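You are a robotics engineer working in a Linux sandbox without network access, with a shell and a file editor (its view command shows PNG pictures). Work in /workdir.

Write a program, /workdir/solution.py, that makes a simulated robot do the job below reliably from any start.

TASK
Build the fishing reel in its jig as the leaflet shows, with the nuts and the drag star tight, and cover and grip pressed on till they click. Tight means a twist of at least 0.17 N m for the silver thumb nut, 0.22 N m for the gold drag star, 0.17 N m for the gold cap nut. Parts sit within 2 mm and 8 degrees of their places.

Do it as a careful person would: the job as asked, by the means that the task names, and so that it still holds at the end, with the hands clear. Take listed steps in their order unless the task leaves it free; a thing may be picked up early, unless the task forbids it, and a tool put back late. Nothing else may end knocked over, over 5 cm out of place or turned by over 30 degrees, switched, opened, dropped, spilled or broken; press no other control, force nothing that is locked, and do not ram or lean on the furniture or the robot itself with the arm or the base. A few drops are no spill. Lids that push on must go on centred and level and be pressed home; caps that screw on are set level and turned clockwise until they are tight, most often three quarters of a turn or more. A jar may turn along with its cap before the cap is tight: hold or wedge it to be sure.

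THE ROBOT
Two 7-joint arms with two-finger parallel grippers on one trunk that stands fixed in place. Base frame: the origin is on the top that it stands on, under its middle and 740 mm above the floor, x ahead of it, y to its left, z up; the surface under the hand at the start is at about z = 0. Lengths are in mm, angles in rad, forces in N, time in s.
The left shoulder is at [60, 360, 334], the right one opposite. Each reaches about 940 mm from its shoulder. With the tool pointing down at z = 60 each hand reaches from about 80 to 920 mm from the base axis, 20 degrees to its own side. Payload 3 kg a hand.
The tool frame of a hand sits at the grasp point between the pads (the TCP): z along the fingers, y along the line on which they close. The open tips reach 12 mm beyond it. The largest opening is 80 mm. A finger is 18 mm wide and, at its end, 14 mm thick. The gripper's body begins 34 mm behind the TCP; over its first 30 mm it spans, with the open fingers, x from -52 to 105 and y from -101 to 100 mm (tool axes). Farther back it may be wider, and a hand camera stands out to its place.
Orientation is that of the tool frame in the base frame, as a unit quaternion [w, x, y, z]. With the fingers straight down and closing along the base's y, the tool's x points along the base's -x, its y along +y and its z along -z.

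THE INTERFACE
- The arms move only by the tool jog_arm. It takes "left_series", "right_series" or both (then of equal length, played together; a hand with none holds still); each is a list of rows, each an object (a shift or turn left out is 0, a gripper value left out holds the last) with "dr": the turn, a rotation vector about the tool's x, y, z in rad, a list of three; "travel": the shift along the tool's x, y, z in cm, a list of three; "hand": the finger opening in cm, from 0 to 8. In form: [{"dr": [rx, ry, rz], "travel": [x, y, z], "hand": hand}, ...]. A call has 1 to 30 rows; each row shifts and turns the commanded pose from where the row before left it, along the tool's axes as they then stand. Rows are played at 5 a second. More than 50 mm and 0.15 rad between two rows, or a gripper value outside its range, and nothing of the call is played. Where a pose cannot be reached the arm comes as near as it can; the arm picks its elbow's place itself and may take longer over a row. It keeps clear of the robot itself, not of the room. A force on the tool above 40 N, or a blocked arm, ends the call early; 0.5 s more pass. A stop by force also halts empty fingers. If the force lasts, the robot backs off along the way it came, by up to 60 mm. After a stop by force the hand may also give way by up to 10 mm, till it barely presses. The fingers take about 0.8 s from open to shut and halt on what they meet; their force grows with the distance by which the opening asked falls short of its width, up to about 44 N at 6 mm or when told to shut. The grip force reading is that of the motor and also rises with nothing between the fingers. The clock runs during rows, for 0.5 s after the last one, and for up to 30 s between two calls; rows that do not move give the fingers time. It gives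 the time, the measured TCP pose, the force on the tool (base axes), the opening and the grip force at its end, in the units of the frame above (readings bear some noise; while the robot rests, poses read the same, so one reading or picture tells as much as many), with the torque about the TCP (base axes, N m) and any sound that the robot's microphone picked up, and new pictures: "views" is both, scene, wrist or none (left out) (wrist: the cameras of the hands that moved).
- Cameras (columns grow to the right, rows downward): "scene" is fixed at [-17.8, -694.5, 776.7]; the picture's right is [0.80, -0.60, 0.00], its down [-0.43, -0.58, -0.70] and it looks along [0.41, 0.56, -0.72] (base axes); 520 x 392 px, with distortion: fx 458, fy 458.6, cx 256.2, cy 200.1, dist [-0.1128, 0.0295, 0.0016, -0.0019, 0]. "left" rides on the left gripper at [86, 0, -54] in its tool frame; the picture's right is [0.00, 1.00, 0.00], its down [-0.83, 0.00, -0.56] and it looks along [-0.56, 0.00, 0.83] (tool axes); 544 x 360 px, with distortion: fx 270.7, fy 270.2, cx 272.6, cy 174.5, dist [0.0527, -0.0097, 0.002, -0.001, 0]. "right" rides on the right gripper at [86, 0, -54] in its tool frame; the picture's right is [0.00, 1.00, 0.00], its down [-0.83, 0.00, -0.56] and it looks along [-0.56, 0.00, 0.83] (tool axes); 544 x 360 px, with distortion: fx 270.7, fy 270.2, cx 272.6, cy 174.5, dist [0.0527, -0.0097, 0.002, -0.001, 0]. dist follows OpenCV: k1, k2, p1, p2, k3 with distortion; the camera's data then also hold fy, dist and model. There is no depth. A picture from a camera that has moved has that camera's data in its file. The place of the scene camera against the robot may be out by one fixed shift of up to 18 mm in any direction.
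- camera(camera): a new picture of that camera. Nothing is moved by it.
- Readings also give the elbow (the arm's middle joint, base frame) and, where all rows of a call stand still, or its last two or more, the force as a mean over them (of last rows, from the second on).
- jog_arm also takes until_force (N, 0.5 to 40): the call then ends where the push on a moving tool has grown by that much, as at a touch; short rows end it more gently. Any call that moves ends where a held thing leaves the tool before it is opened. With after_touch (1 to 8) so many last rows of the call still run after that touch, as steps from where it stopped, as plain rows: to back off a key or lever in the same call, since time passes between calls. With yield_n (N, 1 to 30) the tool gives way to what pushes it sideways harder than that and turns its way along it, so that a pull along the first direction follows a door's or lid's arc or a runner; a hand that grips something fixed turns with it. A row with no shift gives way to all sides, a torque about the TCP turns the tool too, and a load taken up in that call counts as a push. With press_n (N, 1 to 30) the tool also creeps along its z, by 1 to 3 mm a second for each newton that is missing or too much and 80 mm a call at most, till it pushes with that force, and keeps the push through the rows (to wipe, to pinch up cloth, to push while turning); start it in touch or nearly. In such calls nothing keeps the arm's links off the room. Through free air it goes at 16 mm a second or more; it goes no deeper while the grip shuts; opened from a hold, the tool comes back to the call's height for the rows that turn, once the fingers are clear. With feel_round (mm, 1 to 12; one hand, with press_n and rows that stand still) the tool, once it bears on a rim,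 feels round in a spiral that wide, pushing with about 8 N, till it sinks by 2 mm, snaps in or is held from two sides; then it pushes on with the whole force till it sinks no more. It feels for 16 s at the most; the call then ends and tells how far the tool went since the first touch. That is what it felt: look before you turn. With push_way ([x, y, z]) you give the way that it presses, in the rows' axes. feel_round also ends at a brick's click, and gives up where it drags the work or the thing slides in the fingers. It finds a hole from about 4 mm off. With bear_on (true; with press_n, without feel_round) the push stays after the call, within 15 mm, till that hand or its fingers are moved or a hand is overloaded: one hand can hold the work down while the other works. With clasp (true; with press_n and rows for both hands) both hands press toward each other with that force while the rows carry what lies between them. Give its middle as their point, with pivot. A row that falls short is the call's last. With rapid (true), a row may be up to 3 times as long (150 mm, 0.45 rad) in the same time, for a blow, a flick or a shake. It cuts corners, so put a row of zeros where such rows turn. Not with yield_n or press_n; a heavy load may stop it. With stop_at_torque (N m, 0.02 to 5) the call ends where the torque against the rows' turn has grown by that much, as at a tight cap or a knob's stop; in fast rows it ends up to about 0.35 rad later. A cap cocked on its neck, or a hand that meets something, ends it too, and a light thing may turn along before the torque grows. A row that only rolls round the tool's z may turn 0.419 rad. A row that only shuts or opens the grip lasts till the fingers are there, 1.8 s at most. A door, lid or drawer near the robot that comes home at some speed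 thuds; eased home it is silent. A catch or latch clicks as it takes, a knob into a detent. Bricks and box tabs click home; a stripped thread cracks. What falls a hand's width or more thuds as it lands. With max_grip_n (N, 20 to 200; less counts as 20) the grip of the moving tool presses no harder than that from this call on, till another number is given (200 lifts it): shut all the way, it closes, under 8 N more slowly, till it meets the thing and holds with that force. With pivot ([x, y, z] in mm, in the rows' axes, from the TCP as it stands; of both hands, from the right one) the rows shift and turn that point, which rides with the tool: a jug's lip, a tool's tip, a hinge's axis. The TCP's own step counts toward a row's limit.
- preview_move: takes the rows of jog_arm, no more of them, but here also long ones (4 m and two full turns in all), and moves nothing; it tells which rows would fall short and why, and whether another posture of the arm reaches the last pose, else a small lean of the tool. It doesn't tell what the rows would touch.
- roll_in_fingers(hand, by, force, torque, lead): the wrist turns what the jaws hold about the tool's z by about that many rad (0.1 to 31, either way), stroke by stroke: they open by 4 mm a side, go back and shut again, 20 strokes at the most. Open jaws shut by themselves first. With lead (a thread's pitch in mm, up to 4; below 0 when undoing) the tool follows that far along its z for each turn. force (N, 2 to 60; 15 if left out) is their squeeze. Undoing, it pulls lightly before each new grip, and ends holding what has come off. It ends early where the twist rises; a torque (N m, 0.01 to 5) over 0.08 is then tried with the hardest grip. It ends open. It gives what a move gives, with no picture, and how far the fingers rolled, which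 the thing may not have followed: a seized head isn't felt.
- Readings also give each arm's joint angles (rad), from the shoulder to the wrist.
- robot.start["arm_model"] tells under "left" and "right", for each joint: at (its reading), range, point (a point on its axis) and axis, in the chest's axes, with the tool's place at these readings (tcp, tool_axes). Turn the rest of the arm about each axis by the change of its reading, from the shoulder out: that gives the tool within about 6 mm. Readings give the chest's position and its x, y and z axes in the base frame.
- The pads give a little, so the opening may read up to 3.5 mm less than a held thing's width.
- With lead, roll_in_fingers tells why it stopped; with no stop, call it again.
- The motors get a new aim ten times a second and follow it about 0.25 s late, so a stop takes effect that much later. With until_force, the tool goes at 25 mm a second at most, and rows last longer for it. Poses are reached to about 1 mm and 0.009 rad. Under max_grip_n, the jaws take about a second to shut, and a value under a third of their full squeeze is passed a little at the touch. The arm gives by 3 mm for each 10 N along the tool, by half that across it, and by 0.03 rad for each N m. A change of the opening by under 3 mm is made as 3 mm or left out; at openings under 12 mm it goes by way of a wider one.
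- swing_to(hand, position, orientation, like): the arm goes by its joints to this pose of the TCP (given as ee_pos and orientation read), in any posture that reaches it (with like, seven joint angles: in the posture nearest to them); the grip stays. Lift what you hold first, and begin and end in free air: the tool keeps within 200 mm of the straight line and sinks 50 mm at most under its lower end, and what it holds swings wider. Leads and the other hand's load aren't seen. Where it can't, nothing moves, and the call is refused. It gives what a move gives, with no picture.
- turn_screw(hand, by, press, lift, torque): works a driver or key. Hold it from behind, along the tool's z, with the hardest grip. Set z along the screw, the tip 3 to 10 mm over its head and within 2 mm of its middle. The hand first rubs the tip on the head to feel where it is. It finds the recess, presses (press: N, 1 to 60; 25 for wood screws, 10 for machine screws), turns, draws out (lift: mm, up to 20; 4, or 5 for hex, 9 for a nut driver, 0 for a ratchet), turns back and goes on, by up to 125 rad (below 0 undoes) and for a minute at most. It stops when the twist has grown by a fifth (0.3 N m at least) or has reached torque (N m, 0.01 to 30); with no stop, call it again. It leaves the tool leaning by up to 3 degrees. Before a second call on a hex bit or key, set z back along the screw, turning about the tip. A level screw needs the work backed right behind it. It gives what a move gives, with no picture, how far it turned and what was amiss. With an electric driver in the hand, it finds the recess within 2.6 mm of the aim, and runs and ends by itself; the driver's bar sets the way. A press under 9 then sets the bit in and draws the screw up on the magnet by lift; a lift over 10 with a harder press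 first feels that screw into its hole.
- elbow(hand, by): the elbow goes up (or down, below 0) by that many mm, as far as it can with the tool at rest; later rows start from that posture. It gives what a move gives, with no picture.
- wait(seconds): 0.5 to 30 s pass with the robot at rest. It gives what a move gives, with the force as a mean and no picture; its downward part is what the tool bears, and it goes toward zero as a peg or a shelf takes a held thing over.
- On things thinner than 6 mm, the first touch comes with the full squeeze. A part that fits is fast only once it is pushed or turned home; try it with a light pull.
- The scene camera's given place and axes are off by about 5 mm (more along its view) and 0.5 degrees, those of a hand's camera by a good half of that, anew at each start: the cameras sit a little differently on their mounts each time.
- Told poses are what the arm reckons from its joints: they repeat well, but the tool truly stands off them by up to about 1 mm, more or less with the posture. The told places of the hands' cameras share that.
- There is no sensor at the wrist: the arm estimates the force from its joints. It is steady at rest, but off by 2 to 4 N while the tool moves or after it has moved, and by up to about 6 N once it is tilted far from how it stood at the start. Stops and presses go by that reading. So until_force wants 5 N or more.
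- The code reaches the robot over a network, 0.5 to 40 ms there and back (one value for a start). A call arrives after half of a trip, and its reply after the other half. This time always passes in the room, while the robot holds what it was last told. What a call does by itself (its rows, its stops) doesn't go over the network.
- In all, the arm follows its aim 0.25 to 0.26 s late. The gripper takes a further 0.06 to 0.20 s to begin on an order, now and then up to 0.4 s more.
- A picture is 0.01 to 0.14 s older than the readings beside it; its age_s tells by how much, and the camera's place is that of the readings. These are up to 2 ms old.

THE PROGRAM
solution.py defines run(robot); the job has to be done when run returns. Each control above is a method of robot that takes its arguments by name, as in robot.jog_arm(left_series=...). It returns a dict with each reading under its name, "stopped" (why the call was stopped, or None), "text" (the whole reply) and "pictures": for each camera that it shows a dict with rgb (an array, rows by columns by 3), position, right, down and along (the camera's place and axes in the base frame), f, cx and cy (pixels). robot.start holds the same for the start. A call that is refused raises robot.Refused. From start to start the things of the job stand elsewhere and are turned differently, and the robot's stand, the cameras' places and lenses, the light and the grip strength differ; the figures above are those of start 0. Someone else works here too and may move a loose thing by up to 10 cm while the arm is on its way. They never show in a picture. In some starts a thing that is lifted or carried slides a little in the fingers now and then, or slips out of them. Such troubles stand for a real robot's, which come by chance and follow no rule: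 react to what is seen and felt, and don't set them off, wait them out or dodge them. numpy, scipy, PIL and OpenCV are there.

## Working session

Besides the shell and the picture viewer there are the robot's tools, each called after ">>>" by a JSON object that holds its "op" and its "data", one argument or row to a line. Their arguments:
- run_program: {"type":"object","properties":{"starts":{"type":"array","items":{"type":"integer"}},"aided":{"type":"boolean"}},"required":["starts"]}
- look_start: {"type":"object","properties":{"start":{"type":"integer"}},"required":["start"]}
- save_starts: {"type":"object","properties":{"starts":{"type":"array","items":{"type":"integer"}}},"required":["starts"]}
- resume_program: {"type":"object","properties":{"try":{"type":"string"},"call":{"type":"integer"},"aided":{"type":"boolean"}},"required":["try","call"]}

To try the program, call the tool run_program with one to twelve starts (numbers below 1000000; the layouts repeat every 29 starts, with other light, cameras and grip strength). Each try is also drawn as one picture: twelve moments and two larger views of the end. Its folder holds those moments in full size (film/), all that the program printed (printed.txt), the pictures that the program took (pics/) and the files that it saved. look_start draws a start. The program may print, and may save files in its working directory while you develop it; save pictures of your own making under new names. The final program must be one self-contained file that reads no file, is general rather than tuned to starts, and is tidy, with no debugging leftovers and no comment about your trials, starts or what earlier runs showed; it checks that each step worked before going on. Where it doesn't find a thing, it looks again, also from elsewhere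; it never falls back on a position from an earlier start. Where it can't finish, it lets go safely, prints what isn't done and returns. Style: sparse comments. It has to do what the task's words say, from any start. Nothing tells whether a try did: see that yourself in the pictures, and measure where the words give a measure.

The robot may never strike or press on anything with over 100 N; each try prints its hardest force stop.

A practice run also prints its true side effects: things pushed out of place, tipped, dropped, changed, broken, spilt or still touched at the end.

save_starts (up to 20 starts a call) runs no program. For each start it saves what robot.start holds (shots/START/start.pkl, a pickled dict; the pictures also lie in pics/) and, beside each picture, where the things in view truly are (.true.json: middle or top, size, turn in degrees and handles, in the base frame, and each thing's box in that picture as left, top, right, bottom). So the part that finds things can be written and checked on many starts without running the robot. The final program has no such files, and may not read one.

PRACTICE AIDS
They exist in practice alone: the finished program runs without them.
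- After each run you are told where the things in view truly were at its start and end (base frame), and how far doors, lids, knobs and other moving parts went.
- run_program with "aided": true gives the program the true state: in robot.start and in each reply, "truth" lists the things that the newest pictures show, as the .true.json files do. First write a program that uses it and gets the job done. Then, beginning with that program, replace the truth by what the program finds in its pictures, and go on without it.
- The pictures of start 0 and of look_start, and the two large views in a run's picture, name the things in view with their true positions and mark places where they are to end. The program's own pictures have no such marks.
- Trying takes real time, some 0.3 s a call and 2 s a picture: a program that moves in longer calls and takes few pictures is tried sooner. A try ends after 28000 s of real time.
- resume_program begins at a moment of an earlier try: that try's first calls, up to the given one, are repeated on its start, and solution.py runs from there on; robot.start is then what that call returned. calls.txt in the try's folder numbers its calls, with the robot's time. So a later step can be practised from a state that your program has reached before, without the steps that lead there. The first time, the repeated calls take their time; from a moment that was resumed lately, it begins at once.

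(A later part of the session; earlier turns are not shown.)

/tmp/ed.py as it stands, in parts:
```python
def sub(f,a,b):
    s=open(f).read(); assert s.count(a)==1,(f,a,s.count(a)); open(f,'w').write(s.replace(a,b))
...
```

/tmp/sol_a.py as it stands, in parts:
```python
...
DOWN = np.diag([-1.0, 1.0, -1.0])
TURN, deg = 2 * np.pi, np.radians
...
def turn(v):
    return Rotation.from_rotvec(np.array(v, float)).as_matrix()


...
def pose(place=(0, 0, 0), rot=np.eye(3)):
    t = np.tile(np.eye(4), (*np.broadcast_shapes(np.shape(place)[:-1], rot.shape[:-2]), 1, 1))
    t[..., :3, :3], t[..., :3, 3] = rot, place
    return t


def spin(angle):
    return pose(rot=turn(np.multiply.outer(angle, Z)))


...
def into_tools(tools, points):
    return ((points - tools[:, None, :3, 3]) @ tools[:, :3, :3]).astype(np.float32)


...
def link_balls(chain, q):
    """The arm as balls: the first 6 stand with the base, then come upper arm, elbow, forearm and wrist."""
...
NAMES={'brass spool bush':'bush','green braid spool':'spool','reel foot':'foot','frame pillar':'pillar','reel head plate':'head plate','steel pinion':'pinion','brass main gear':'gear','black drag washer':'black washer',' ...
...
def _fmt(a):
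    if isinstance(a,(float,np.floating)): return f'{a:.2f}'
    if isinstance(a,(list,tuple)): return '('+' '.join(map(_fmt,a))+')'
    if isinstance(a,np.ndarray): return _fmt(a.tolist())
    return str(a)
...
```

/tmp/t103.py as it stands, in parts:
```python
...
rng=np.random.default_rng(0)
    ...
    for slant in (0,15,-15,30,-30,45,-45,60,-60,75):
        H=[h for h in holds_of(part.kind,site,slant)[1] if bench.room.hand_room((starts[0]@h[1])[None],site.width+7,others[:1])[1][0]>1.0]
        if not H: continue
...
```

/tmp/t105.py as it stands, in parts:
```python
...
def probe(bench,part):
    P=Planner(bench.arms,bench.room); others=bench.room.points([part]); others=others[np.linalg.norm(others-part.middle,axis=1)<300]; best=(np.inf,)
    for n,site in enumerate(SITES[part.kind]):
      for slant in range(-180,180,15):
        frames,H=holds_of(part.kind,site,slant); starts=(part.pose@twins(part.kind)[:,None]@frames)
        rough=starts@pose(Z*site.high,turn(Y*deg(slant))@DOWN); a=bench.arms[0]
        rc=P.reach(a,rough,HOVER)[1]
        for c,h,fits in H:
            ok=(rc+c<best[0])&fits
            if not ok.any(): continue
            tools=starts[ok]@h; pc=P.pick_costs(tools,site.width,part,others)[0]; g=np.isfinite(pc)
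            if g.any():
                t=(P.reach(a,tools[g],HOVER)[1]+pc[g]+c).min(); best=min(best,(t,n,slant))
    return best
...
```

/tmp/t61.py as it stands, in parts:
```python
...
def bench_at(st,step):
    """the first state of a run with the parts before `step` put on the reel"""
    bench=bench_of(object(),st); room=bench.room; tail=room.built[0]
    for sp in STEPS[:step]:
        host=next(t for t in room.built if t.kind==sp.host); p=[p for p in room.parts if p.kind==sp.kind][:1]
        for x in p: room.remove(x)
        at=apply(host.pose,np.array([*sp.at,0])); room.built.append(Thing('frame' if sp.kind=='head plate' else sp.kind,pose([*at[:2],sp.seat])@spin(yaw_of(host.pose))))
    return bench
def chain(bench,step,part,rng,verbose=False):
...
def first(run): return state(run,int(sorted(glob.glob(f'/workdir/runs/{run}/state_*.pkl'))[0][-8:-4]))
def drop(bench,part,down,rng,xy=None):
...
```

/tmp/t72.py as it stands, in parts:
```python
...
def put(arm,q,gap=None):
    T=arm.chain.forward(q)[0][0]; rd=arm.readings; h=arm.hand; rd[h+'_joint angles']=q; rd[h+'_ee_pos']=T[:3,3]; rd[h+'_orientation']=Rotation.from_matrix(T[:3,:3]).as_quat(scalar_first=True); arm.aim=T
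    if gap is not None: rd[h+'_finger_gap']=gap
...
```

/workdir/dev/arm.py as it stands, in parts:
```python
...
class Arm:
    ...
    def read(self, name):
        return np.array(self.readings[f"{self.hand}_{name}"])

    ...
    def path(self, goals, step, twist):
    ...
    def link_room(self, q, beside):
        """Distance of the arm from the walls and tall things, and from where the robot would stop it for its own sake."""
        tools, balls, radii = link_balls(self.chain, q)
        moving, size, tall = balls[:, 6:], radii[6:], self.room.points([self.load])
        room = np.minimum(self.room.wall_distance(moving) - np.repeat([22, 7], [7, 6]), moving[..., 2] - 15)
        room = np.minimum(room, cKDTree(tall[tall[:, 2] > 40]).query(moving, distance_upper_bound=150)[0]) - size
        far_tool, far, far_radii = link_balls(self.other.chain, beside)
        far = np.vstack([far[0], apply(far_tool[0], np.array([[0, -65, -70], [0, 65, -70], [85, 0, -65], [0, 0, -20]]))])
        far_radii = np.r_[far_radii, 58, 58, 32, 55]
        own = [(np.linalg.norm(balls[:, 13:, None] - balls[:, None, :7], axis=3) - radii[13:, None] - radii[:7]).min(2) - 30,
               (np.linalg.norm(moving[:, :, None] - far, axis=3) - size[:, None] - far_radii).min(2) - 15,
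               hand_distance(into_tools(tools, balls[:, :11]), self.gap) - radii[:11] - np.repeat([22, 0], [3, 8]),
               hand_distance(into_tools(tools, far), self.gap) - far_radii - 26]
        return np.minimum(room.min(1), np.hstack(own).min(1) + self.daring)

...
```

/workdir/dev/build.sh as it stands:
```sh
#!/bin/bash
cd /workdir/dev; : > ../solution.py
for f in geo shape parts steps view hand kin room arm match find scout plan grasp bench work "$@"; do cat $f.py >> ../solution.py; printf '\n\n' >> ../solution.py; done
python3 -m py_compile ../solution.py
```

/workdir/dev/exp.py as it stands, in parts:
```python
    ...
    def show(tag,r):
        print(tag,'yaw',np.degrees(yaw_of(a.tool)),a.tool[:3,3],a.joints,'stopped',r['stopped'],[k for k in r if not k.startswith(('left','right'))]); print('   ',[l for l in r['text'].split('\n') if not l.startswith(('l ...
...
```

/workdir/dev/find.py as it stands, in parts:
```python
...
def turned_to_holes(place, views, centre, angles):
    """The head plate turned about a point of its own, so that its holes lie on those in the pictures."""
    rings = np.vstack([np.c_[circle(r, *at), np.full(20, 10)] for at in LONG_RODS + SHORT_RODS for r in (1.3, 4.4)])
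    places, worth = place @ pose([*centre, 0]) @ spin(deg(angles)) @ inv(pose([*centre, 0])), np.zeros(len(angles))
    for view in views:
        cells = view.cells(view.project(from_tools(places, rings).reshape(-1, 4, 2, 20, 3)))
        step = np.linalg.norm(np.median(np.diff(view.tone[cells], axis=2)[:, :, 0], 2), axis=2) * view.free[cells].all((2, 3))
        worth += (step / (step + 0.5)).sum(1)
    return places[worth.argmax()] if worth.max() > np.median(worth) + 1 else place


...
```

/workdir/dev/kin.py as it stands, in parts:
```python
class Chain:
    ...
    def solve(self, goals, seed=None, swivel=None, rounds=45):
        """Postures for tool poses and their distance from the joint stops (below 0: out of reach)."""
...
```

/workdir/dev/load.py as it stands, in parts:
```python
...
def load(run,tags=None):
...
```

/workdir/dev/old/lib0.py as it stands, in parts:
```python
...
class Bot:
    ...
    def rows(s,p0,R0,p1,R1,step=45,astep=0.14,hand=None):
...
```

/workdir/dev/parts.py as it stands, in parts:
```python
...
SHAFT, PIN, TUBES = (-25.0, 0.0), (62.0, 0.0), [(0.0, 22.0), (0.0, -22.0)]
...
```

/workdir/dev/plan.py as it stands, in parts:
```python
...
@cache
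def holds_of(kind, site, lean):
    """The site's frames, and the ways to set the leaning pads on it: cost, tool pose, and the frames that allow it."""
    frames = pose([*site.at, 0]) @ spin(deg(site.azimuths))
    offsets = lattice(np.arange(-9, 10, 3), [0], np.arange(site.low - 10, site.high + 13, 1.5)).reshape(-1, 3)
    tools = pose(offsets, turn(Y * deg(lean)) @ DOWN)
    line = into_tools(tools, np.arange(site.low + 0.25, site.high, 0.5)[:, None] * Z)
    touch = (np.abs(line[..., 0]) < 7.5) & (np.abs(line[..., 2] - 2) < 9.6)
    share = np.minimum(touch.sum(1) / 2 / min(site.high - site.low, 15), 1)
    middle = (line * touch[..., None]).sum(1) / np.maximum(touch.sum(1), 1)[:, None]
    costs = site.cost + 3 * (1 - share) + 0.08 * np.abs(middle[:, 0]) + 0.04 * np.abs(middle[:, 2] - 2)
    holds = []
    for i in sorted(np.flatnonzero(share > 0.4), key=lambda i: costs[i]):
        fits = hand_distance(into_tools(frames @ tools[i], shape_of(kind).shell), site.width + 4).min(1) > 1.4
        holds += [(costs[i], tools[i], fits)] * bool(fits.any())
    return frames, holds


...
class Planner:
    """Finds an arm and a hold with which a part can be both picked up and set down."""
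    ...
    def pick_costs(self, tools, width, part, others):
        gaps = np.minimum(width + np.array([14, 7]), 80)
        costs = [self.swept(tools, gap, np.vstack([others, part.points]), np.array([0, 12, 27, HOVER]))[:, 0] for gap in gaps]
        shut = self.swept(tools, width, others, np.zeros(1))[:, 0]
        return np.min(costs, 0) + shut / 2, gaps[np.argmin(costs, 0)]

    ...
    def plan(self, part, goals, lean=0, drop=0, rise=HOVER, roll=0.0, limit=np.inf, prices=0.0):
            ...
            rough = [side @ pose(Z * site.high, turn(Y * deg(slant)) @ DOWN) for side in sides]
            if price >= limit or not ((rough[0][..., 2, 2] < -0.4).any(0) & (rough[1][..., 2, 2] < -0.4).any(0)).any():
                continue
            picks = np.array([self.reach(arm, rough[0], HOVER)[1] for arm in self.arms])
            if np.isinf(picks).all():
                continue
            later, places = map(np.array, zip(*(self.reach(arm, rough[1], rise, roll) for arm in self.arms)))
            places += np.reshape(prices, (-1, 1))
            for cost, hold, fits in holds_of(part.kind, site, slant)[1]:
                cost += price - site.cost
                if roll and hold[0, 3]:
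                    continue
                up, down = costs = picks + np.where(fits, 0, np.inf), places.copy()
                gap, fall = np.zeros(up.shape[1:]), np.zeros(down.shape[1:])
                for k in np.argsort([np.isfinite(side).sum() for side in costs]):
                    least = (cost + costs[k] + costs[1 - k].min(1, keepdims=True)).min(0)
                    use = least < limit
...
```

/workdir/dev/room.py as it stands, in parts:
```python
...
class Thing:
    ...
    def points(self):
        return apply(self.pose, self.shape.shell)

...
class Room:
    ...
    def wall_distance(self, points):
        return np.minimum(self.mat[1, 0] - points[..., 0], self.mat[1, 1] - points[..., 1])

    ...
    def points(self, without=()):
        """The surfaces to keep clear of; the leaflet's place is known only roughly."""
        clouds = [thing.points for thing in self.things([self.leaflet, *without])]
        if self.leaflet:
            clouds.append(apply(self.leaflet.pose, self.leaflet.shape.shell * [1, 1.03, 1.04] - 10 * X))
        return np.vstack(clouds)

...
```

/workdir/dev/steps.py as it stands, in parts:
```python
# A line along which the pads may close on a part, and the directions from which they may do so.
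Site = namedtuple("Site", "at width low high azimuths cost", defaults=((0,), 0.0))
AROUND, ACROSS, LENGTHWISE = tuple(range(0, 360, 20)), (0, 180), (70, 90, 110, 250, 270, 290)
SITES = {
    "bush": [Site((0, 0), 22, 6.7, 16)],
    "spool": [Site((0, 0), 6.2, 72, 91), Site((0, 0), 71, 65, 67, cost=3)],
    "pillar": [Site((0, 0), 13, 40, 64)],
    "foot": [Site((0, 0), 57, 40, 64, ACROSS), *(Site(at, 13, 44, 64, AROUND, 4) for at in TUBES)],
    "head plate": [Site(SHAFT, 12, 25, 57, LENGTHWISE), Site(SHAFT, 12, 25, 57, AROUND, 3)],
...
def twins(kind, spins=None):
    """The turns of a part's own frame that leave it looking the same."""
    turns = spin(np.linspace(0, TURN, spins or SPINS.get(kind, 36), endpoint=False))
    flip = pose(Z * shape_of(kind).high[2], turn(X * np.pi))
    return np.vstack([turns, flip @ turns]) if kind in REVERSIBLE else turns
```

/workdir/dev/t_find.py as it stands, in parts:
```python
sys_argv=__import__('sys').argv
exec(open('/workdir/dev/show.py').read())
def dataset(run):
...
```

```bash
cd /workdir/dev; cat > /tmp/e2.py <<'E'
exec(open('/tmp/ed.py').read())
sub('steps.py','''"at width low high azimuths cost", defaults=((0,), 0.0))''','''"at width low high azimuths cost pitch", defaults=((0,), 0.0, 0))''')
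sub('steps.py','''*(Site(at, 13, 44, 64, AROUND, 4) for at in TUBES)],''','''*(Site(at, 13, 44, 64, AROUND, 4) for at in TUBES),
             *(Site((32, y), 64, -6, 6, (90, 270), 8, -90) for _, y in TUBES)],''')
sub('plan.py','''@cache
def holds_of(kind, site, lean):
    """The site's frames, and the ways to set the leaning pads on it: cost, tool pose, and the frames that allow it."""
    frames = pose([*site.at, 0]) @ spin(deg(site.azimuths))
''','''def frames_of(site):
    return pose(rot=turn(Y * deg(site.pitch))) @ pose([*site.at, 0]) @ spin(deg(site.azimuths))


@cache
def holds_of(kind, site, lean):
    """The ways to set the leaning pads on the site: cost, tool pose, and the site's frames that allow it."""
''')
sub('plan.py','into_tools(frames @ tools[i], shape_of','into_tools(frames_of(site) @ tools[i], shape_of')
sub('plan.py','    return frames, holds','    return holds')
sub('plan.py','            frames = pose([*site.at, 0]) @ spin(deg(site.azimuths))','            frames = frames_of(site)')
sub('plan.py','holds_of(part.kind, site, slant)[1]','holds_of(part.kind, site, slant)')
E
python3 /tmp/e2.py; ./build.sh devlib devrun; cd /tmp; cp o1.txt o0.txt; sed -i 's/frames,H=holds_of(part.kind,site,slant)/frames,H=frames_of(site),holds_of(part.kind,site,slant)/; s/for n,site in enumerate(SITES\[part.kind\]):/for n,site in list(enumerate(SITES[part.kind]))[int(os.environ.get("FROM",0)):]:/' t105.py; sed -i 's/holds_of(part.kind,site,slant)\[1\]/holds_of(part.kind,site,slant)/' t102.py t103.py; (N=19 FROM=3 RUN=028_start29 timeout 570 python3 t105.py > o1.txt 2>&1 &  N=14 RUN=028_start38 timeout 400 python3 t105.py > o2.txt 2>&1; wait); paste o0.txt o1.txt; cat o2.txt
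```

```text
[157. 534.] 148 (inf) 14	[157. 534.] 148 (inf) 14
[222. 464.] 80 (1.97 0 -45) 0	[222. 464.] 80 (13.13 4 0) 14
[204. 475.] 130 (7.81 2 60) 0	[204. 475.] 130 (inf) 14
[ 84. 512.] 126 (inf) 14	[ 84. 512.] 126 (inf) 14
[129. 516.] 32 (inf) 14	[129. 516.] 32 (inf) 14
[122. 483.] 123 (inf) 14	[122. 483.] 123 (inf) 14
[224. 509.] 127 (9.03 2 75) 0	[224. 509.] 127 (10.97 3 60) 0
[197. 497.] 98 (10.50 1 135) 0	[197. 497.] 98 (inf) 14
[ 89. 500.] 72 (inf) 14	[ 89. 500.] 72 (inf) 14
[169. 458.] 67 (6.96 0 -30) 0	[169. 458.] 67 (inf) 14
[156. 486.] 32 (inf) 14	[156. 486.] 32 (inf) 14
[102. 520.] 4 (inf) 14	[102. 520.] 4 (inf) 14
[198. 451.] 52 (7.72 1 -45) 0	[198. 451.] 52 (inf) 14
[209. 526.] 99 (inf) 14	[209. 526.] 99 (11.70 3 45) 14
[188. 521.] 23 (9.18 1 -60) 0	[188. 521.] 23 (inf) 14
[112. 500.] 53 (inf) 14	[112. 500.] 53 (inf) 14
[225. 446.] 38 (7.20 1 60) 0	[225. 446.] 38 (14.51 3 30) 0
[112. 521.] 115 (inf) 14	[112. 521.] 115 (inf) 14
[204. 448.] 60 (3.60 0 -45) 0	[204. 448.] 60 (12.61 3 0) 14
[157. 585.] 148 (10.46 1 105) 0
[222. 514.] 80 (1.32 0 -45) 0
[204. 525.] 130 (6.93 2 -75) 0
[ 84. 563.] 126 (inf) 14
[129. 567.] 32 (9.29 1 75) 7
[148. 495.] 72 (6.21 0 -30) 0
[111. 509.] 31 (inf) 14
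[122. 533.] 123 (10.67 1 -105) 14
[224. 560.] 127 (5.78 2 105) 0
[122. 498.] 119 (9.93 2 -45) 0
[157. 493.] 160 (12.99 1 120) 0
[197. 547.] 98 (7.20 1 -105) 0
```

```bash
cd /workdir/dev; cp old/ctx10/plan.py plan.py; cat > /tmp/e3.py <<'E'
exec(open('/tmp/ed.py').read())
sub('steps.py','''"at width low high azimuths cost pitch", defaults=((0,), 0.0, 0))''','''"at width low high azimuths cost", defaults=((0,), 0.0))''')
sub('steps.py','''*(Site(at, 13, 44, 64, AROUND, 4) for at in TUBES),
             *(Site((32, y), 64, -6, 6, (90, 270), 8, -90) for _, y in TUBES)],''','''*(Site(at, 13, 44, 64, AROUND, 4) for at in TUBES)],''')
sub('arm.py','np.repeat([22, 7], [7, 6])','np.repeat([22, 7], [7, 6]) + self.daring / 2')
E
python3 /tmp/e3.py; ./build.sh devlib devrun; grep -n "len(alike))" plan.py | tail -2; grep "mat" /workdir/runs/027_start0/log.txt | head -1; cd /tmp; sed -i 's/frames,H=frames_of(site),holds_of(part.kind,site,slant)/frames,H=holds_of(part.kind,site,slant)/' t105.py;  sed -i 's/holds_of(part.kind,site,slant)/holds_of(part.kind,site,slant)[1]/' t102.py t103.py
cat > t106.py <<'E'
exec(open('/tmp/t105.py').read())
bench=bench_at(first('032_start33'),2); part=next(p for p in bench.room.parts if p.kind=='foot'); bench.room.parts=[part]; print(bench.room.mat)
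for a in bench.arms: put(a,a.home,20)
a=bench.arms[0]; rng=np.random.default_rng(1); P=Planner(bench.arms,bench.room); n=0
while n<19:
    xy=np.array([rng.uniform(80,230),rng.uniform(430,540)]); drop(bench,part,X,rng,xy)
    if np.linalg.norm(xy-[60,360])<125 or np.linalg.norm(part.points[:,:2]-[60,360],axis=1).min()<95: continue
    n+=1
    if n not in eval(os.environ['WHICH']): continue
    others=bench.room.points([part]); others=others[np.linalg.norm(others-part.middle,axis=1)<300]; rows=[]
    for sn,site in enumerate(SITES['foot']):
      for slant in range(-180,180,15):
        frames,H=holds_of('foot',site,slant); starts=(part.pose@twins('foot')[:,None]@frames); todo=(starts@pose(rot=turn(Y*deg(slant))@DOWN))[...,2,2]<-0.2
        todo&=(starts@pose(rot=turn(Y*deg(slant))@DOWN))[...,0,2]<0
        for c,h,fits in H[::3]:
            ok=todo&fits
            if not ok.any(): continue
            tools=starts[ok]@h; g=np.isfinite(P.pick_costs(tools,site.width,part,others)[0]); todo[ok]=~g
            for sw in (0,0.6,-0.6,1.2,-1.2) if g.any() else ():
                q,sl=a.chain.solve(tools[g],swivel=sw); m=sl>0.04
                if m.any():
                    r=a.link_room(q[m],a.other.home); k=r.argmax(); _,b,rad=link_balls(a.chain,q[m][k]); w=(bench.room.wall_distance(b)-rad)[0]
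                    rows.append((r[k].round(),sn,slant,sw,'wall',w.min().round(),w.argmin(),'z',tools[g][m][k][:3,2].round(2).tolist(),q[m][k].round(1).tolist()))
    print(xy.round(),*sorted(rows)[::-1][:3],sep='\n   ',flush=True)
E
(WHICH="[1,5,6]" timeout 570 python3 t106.py > o1.txt 2>&1 &  WHICH="[11,14,16]" timeout 570 python3 t106.py > o2.txt 2>&1; wait); cat o1.txt o2.txt
```

```text
156:            costs = np.array([self.reach(arm, righting, HOVER)[1] for arm in self.arms]).reshape(2, len(prices), len(alike))
158:        return goals, np.repeat(prices, len(alike))
[96] mat ((0.00 -599.06) (699.28 597.94)) jig (285.28 0.94) missing () /workdir/runs/027_start0
[[   0.   -600.4 ]
 [ 695.88  599.6 ]]
[157. 535.]
   (-1.0, 2, -105, 1.2, 'wall', 87.0, 17, 'z', [-0.14, 0.4, -0.91], [-2.3, -0.7, 2.4, 2.9, 2.3, 0.2, -1.2])
   (-4.0, 1, -75, 0.6, 'wall', 16.0, 15, 'z', [-0.14, 0.4, -0.91], [0.5, 0.5, -0.9, 2.9, -2.7, 0.1, 0.1])
   (-4.0, 1, -75, 0, 'wall', 16.0, 15, 'z', [-0.14, 0.4, -0.91], [0.5, 0.5, -0.9, 2.9, -2.6, 0.1, 0.1])
[129. 517.]
   (-20.0, 1, -45, 0, 'wall', 51.0, 10, 'z', [-0.58, 0.48, -0.66], [-0.6, 0.2, 0.1, 3.0, -1.3, 0.8, -0.4])
   (-22.0, 1, -45, -0.6, 'wall', 90.0, 10, 'z', [-0.58, 0.48, -0.66], [-0.1, 0.3, -0.4, 3.0, -1.2, 0.7, -0.4])
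   (-31.0, 1, -45, 0.6, 'wall', -3.0, 10, 'z', [-0.58, 0.48, -0.66], [-1.3, 0.3, 0.7, 3.0, -1.4, 1.0, -0.3])
[122. 483.]
   (-6.0, 2, 90, 0, 'wall', 12.0, 15, 'z', [-0.19, 0.29, -0.94], [0.4, 0.4, -0.9, 2.9, -2.6, 0.0, -0.4])
   (-6.0, 2, 90, -0.6, 'wall', 13.0, 15, 'z', [-0.19, 0.29, -0.94], [0.4, 0.4, -0.9, 2.9, -2.6, 0.0, -0.4])
   (-8.0, 2, 90, -1.2, 'wall', 14.0, 15, 'z', [-0.19, 0.29, -0.94], [0.4, 0.4, -0.9, 2.9, -2.6, 0.0, -0.5])
[[   0.   -600.4 ]
 [ 695.88  599.6 ]]
[156. 486.]
   (3.0, 2, -105, 1.2, 'wall', 43.0, 17, 'z', [-0.42, 0.04, -0.91], [-1.9, -1.2, 2.1, 3.0, 1.5, 1.0, 0.6])
   (-4.0, 2, -120, 1.2, 'wall', 85.0, 17, 'z', [-0.52, 0.27, -0.81], [-1.7, -1.2, 2.2, 3.0, 1.5, 1.0, 0.9])
   (-7.0, 1, -90, 1.2, 'wall', 31.0, 18, 'z', [-0.29, -0.18, -0.94], [-1.9, -1.1, 1.9, 3.0, 1.5, 1.2, -2.6])
[209. 526.]
   (16.0, 2, -90, 1.2, 'wall', 107.0, 17, 'z', [-0.06, 0.34, -0.94], [-2.0, -0.8, 2.3, 2.9, 2.1, 0.3, -1.6])
   (10.0, 2, 90, 0, 'wall', 25.0, 13, 'z', [-0.06, 0.34, -0.94], [-0.6, 0.2, -0.1, 2.9, -2.1, 0.3, -1.6])
   (9.0, 2, -90, 0, 'wall', 25.0, 13, 'z', [-0.06, 0.34, -0.94], [-0.7, 0.2, -0.1, 2.9, -2.1, 0.3, 1.5])
[112. 500.]
   (-15.0, 1, 60, 1.2, 'wall', 64.0, 17, 'z', [-0.58, 0.07, -0.81], [-1.8, -1.2, 2.1, 3.0, 1.4, 1.1, 1.1])
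   (-15.0, 1, 60, 0.6, 'wall', 64.0, 17, 'z', [-0.58, 0.07, -0.81], [-1.8, -1.2, 2.1, 3.0, 1.4, 1.1, 1.1])
   (-15.0, 1, 60, 0, 'wall', 64.0, 17, 'z', [-0.58, 0.07, -0.81], [1.4, 1.2, -1.0, 3.0, 1.4, 1.1, 1.1])
```

```bash
cd /tmp; cat > t107.py <<'E'
exec(open('/tmp/t105.py').read().replace('pose(Z*site.high,','pose(Z*(site.high-FR*(site.high-site.low)),'))
bench=bench_at(first('032_start33'),2); part=next(p for p in bench.room.parts if p.kind=='foot'); bench.room.parts=[part]; print(bench.room.mat)
for a in bench.arms: put(a,a.home,float(os.environ.get('GAP',40))); a.daring=14
rng=np.random.default_rng(1); n=0
while n<19:
    xy=np.array([rng.uniform(80,230),rng.uniform(430,540)]); drop(bench,part,X,rng,xy)
    if np.linalg.norm(xy-[60,360])<125 or np.linalg.norm(part.points[:,:2]-[60,360],axis=1).min()<95: continue
    n+=1
    if n not in eval(os.environ['WHICH']): continue
    out=[]
    for FR in (0,0.5,1): out.append(_fmt(probe(bench,part)))
    print(xy.round(),out,flush=True)
E
(WHICH="[1,4,5,6,9]" timeout 570 python3 t107.py > o1.txt 2>&1 &  WHICH="[11,12,14,16,18]" timeout 570 python3 t107.py > o2.txt 2>&1; wait); cat o1.txt o2.txt
```

```text
[[   0.   -600.4 ]
 [ 695.88  599.6 ]]
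[157. 535.] ['(inf)', '(12.28 2 -105)', '(inf)']
[ 84. 513.] ['(inf)', '(inf)', '(inf)']
[129. 517.] ['(inf)', '(inf)', '(inf)']
[122. 483.] ['(inf)', '(inf)', '(inf)']
[ 89. 501.] ['(inf)', '(inf)', '(inf)']
[[   0.   -600.4 ]
 [ 695.88  599.6 ]]
[156. 486.] ['(inf)', '(inf)', '(inf)']
[102. 520.] ['(inf)', '(inf)', '(inf)']
[209. 526.] ['(inf)', '(inf)', '(9.33 2 -90)']
[112. 500.] ['(inf)', '(inf)', '(inf)']
[214. 476.] ['(6.99 2 105)', '(6.99 2 105)', '(6.99 2 105)']
```

```bash
cat > /tmp/t108.py <<'E'
import sys,re; sys.argv=['x']
exec(open('/workdir/dev/show.py').read())
for r in sorted(glob.glob('/workdir/runs/03[245]_*')):
    out=[]; hp=None
    for f in sorted(glob.glob(r+'/shots_1[5678]_*.pkl')):
        step=int(os.path.basename(f)[6:8])
        for s in pickle.load(open(f,'rb')):
            T={NAMES.get(t['name']):t for t in s['truth'] or []}
            hp=T.get('head plate',hp)
            c=T.get('crank')
            if c and c['centre'][2]>140 and hp and np.linalg.norm(np.subtract(c['centre'],hp['centre'])[:2])<10:
                o=f"{step}{s['notes'][-1][0][:2] if s['notes'] else ''}:{c['yaw']-hp['yaw']:.0f}/t{c['tilt']}(h{hp['yaw']+90:.0f})"
                if o not in out[-1:]: out.append(o)
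    print(r[-11:],*out)
E
cd /tmp; python3 t108.py
```

```text
032_start30 16ho:0/t0(h-3) 16he:0/t0(h-3) 16ch:1/t11(h-3) 17in:1/t11(h-3) 17pi:1/t11(h-3) 17he:1/t11(h-3) 17ho:1/t11(h-3) 17he:1/t11(h-3) 17ch:-2/t0(h-4) 18in:-2/t0(h-4) 18pi:-2/t0(h-4) 18he:-2/t0(h-4) 18ho:-2/t0(h-4) 18he:-2/t0(h-4) 18ch:-2/t0(h-4)
032_start32 16ho:0/t0(h-3) 16he:0/t0(h-3) 16ch:1/t14(h-3) 17in:1/t14(h-3) 17pi:1/t14(h-3) 17he:1/t14(h-3) 17ho:1/t14(h-3) 17he:1/t14(h-3) 17:-4/t9(h-24)
032_start33 16ho:0/t2(h-3) 16he:0/t1(h-3) 16ch:0/t11(h-3) 17in:0/t11(h-3) 17pi:0/t11(h-3) 17he:0/t11(h-3) 17ho:0/t11(h-3) 17he:0/t11(h-3) 17ch:-3/t0(h0) 17he:-3/t0(h0) 17ch:-2/t0(h-3) 18in:-2/t0(h-3) 18pi:-2/t0(h-3) 18he:-2/t0(h-3) 18ho:-2/t0(h-3) 18he:-2/t0(h-3) 18ch:-2/t0(h-3)
032_start35 16ho:0/t1(h-3) 16he:0/t1(h-3) 16ch:0/t15(h-3) 17in:0/t15(h-3) 17pi:0/t15(h-3) 17he:0/t15(h-3) 17ho:0/t15(h-3) 17he:0/t15(h-3) 17ch:-2/t0(h-3) 18in:-2/t0(h-3) 18pi:-2/t0(h-3) 18he:-2/t0(h-3) 18ho:-2/t0(h-3) 18he:-2/t0(h-3) 18ch:-2/t0(h-3)
032_start36 16ho:-1/t1(h-3) 16he:-1/t1(h-3) 16ch:-2/t14(h-3) 17in:-2/t14(h-3) 17pi:-2/t14(h-3) 17he:-2/t14(h-3) 17ho:-2/t14(h-3) 17he:-2/t14(h-3)
032_start39 16ho:0/t0(h-3) 16he:0/t0(h-3) 16ch:-1/t12(h-3) 17in:-1/t12(h-3) 17pi:-1/t12(h-3) 17he:-1/t12(h-3) 17ho:-1/t12(h-3) 17he:-1/t12(h-3) 17ch:-2/t0(h-3) 18in:-2/t0(h-3) 18pi:-2/t0(h-3) 18he:-2/t0(h-3) 18ho:-2/t0(h-3) 18he:-2/t0(h-3) 18ch:-2/t0(h-3)
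034_start41 16ho:1/t0(h-4) 16he:1/t0(h-4) 16ch:0/t11(h-4) 17in:0/t11(h-4) 17pi:0/t11(h-4) 17he:0/t11(h-4) 17ho:0/t11(h-4) 17he:0/t11(h-4) 17ch:-2/t0(h-4) 18in:-2/t0(h-4) 18pi:-2/t0(h-4) 18he:-2/t0(h-4) 18ho:-2/t0(h-4) 18he:-2/t0(h-4) 18ch:-2/t0(h-3) 18:-2/t0(h-3) 18in:-2/t0(h-3) 18pi:-2/t0(h-3) 18he:-2/t0(h-3) 18in:-2/t0(h-3) 18pi:-2/t0(h-3) 18he:-2/t0(h-3) 18ho:-2/t0(h-3) 18he:-2/t0(h-3) 18ch:-2/t0(h-3)
034_start42 16ho:180/t0(h-3) 16he:180/t0(h-3) 16ho:-1/t0(h-3) 16he:0/t0(h-3) 16ch:0/t15(h-3) 17in:0/t15(h-3) 17pi:0/t15(h-3) 17he:0/t15(h-3) 17in:0/t15(h-3) 17pi:0/t15(h-3) 17he:0/t15(h-3) 17ho:0/t15(h-3) 17he:0/t15(h-3) 17ch:-2/t0(h-3) 18in:-2/t0(h-3) 18pi:-2/t0(h-3) 18he:-2/t0(h-3) 18in:-2/t0(h-3) 18pi:-2/t0(h-3) 18he:-2/t0(h-3) 18ho:-2/t0(h-3) 18he:-2/t0(h-3) 18in:-2/t0(h-3) 18pi:-2/t0(h-3) 18he:-2/t0(h-3) 18ho:-2/t0(h-3) 18he:-2/t0(h-3) 18ch:-2/t0(h-3) 18:-2/t0(h-3) 18in:-2/t0(h-3) 18pi:-2/t0(h-3) 18he:-2/t0(h-3) 18in:-2/t0(h-3) 18pi:-2/t0(h-3) 18he:-2/t0(h-3) 18ho:-2/t0(h-3) 18he:-2/t0(h-3) 18in:-2/t0(h-3) 18pi:-2/t0(h-3) 18he:-2/t0(h-3) 18in:-2/t0(h-3) 18pi:-2/t0(h-3) 18he:-2/t0(h-3) 18in:-2/t0(h-3) 18pi:-2/t0(h-3) 18he:-2/t0(h-3) 18in:-2/t0(h-3) 18pi:-2/t0(h-3) 18he:-2/t0(h-3) 18in:-2/t0(h-3) 18pi:-2/t0(h-3) 18he:-2/t0(h-3) 18in:-2/t0(h-3) 18pi:-2/t0(h-3) 18he:-2/t0(h-3) 18ho:-2/t0(h-3) 18he:-2/t0(h-3) 18ch:-2/t0(h-3)
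034_start44
034_start46 16ho:0/t0(h-3) 16he:0/t0(h-3) 16ch:1/t13(h-3) 17in:1/t13(h-3) 17pi:1/t13(h-3) 17he:1/t13(h-3) 17in:1/t13(h-3) 17pi:1/t13(h-3) 17he:1/t13(h-3) 17in:1/t13(h-3) 17pi:1/t13(h-3) 17he:1/t13(h-3) 17in:1/t13(h-3) 17pi:1/t13(h-3) 17he:1/t13(h-3) 17in:1/t13(h-3) 17pi:1/t13(h-3) 17he:1/t13(h-3) 17ho:1/t13(h-3) 17he:1/t13(h-3) 17ch:-3/t0(h-3) 18in:-3/t0(h-3) 18pi:-3/t0(h-3) 18he:-3/t0(h-3) 18ho:-3/t0(h-3) 18he:-3/t0(h-3) 18ch:-3/t0(h-3)
034_start47 16ho:180/t5(h-3) 16he:180/t5(h-3) 16ho:0/t0(h-3) 16he:0/t0(h-3) 16ch:1/t15(h-3) 17in:1/t15(h-3) 17pi:1/t15(h-3) 17he:1/t15(h-3) 17ho:1/t15(h-3) 17he:1/t15(h-3) 17ch:-2/t0(h-3) 18in:-2/t0(h-3) 18pi:-2/t0(h-3) 18he:-2/t0(h-3) 18in:-2/t0(h-3) 18pi:-2/t0(h-3) 18he:-2/t0(h-3) 18ho:-2/t0(h-3) 18he:-2/t0(h-3) 18ch:-2/t0(h-3)
034_start72 16ho:0/t0(h-3) 16he:0/t0(h-3) 16ch:-2/t13(h-3) 17in:-2/t13(h-3) 17pi:-2/t13(h-3) 17he:-2/t13(h-3) 17in:-2/t13(h-3) 17pi:-2/t13(h-3) 17he:-2/t13(h-3) 17ho:-2/t13(h-3) 17he:-2/t13(h-3) 17ch:-2/t0(h-3) 18in:-2/t0(h-3) 18pi:-2/t0(h-3) 18he:-2/t0(h-3) 18ho:-2/t0(h-3) 18he:-2/t0(h-3) 18ch:-2/t0(h-3)
034_start74
035_start32 16ho:-1/t0(h-3) 16he:0/t0(h-3) 16ch:2/t14(h-3) 17in:2/t14(h-3) 17pi:2/t14(h-3) 17:2/t14(h-3) 17ho:2/t14(h-3) 17he:2/t14(h-3) 17ch:0/t0(h-3) 18in:0/t0(h-3) 18pi:0/t0(h-3) 18:0/t0(h-3) 18ho:0/t0(h-3) 18he:0/t0(h-3) 18ch:0/t0(h-3)
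035_start36 16ho:0/t1(h-3) 16he:0/t1(h-3) 16ch:-3/t15(h-3) 16:0/t13(h-3) 16ch:0/t12(h-3) 17in:0/t12(h-3) 17pi:0/t12(h-3) 17:0/t12(h-3) 17ho:0/t12(h-3) 17he:0/t12(h-3) 17ch:0/t0(h-3) 18in:0/t0(h-3) 18pi:0/t0(h-3) 18:0/t0(h-3) 18ho:0/t0(h-3) 18he:0/t0(h-3) 18ch:0/t0(h-3)
035_start44 16ho:0/t0(h-3) 16he:0/t0(h-3) 16ch:0/t11(h-3) 17in:0/t11(h-3) 17pi:0/t11(h-3) 17:0/t11(h-3) 17ho:0/t11(h-3) 17he:0/t11(h-3) 17ch:-2/t0(h-3) 18in:-2/t0(h-3) 18pi:-2/t0(h-3) 18:-2/t0(h-3) 18ho:-2/t0(h-3) 18he:-2/t0(h-3) 18ch:-2/t0(h-3)
035_start58 16ho:1/t1(h-3) 16he:1/t1(h-3) 16ch:-2/t15(h-3) 17in:-2/t15(h-3) 17pi:-2/t15(h-3) 17:-2/t15(h-3) 17he:-2/t15(h-3) 17in:-2/t15(h-3) 17pi:-2/t15(h-3) 17:-2/t15(h-3) 17ho:-2/t15(h-3) 17he:-2/t15(h-3) 17ch:-3/t0(h-3) 18go:-3/t0(h-3) 18:-3/t0(h-3) 18go:-3/t0(h-3) 18:-3/t0(h-3) 18go:-3/t0(h-3) 18:-3/t0(h-3) 18go:-3/t0(h-3) 18:-3/t0(h-3)
035_start63 16ho:0/t0(h-2) 16he:0/t0(h-2) 16ch:1/t12(h-2) 17in:1/t12(h-2) 17pi:1/t12(h-2) 17:1/t12(h-2) 17ho:1/t12(h-2) 17he:1/t12(h-2) 17ch:-2/t0(h-3) 18in:-2/t0(h-3) 18pi:-2/t0(h-3) 18:-2/t0(h-3) 18ho:-2/t0(h-3) 18he:-2/t0(h-3) 18ch:-2/t0(h-3)
035_start66 16ho:0/t0(h-3) 16he:0/t0(h-3) 16ch:2/t14(h-3) 17in:2/t14(h-3) 17pi:2/t14(h-3) 17:2/t14(h-3) 17ho:2/t14(h-3) 17he:2/t14(h-3) 17ch:-1/t0(h-3) 18in:-1/t0(h-3) 18pi:-1/t0(h-3) 18:-1/t0(h-3) 18ho:-1/t0(h-3) 18he:-1/t0(h-3) 18ch:-1/t0(h-3)
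035_start74 16ho:0/t0(h-3) 16he:0/t0(h-3) 16ch:-1/t12(h-3) 17in:-1/t12(h-3) 17pi:-1/t12(h-3) 17:-1/t12(h-3) 17ho:-1/t12(h-3) 17he:-1/t12(h-3) 17ch:0/t0(h-3) 18in:0/t0(h-3) 18pi:0/t0(h-3) 18:0/t0(h-3) 18ho:0/t0(h-3) 18he:0/t0(h-3) 18ch:1/t0(h-3)
```

View /workdir/runs/035_start63/film.png

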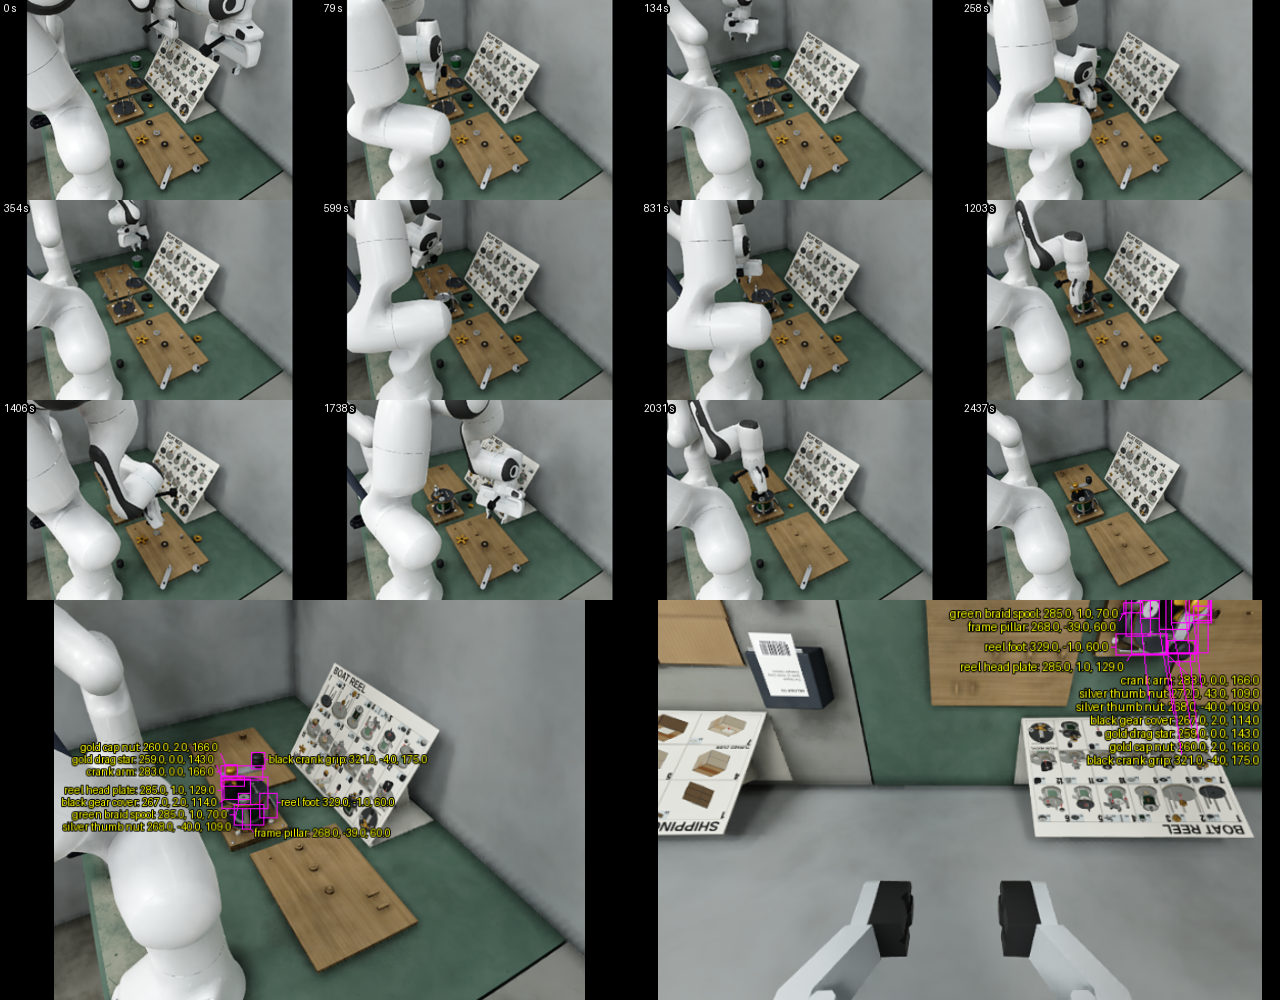

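```bash
cd /workdir; ls; ls dev; wc -l dev/*.py; cat dev/build.sh; ls runs | tail -12
```

```text
__pycache__
dev
pics
runs
shots
solution.py
start0
arm.py
bench.py
build.sh
devlib.py
devrun.py
exp.py
fake.py
find.py
geo.py
grasp.py
hand.py
kin.py
load.py
match.py
mos.py
old
parts.py
plan.py
room.py
scout.py
shape.py
show.py
steps.py
t_find.py
view.py
work.py
   239 dev/arm.py
   138 dev/bench.py
    65 dev/devlib.py
    15 dev/devrun.py
    13 dev/exp.py
    23 dev/fake.py
   225 dev/find.py
    77 dev/geo.py
   193 dev/grasp.py
    65 dev/hand.py
    66 dev/kin.py
    38 dev/load.py
    96 dev/match.py
    12 dev/mos.py
    70 dev/parts.py
   173 dev/plan.py
   119 dev/room.py
   100 dev/scout.py
   166 dev/shape.py
    28 dev/show.py
    62 dev/steps.py
    21 dev/t_find.py
   141 dev/view.py
   312 dev/work.py
  2457 total
#!/bin/bash
cd /workdir/dev; : > ../solution.py
for f in geo shape parts steps view hand kin room arm match find scout plan grasp bench work "$@"; do cat $f.py >> ../solution.py; printf '\n\n' >> ../solution.py; done
python3 -m py_compile ../solution.py
034_start44
034_start46
034_start47
034_start72
034_start74
035_start32
035_start36
035_start44
035_start58
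035_start63
035_start66
035_start74
```

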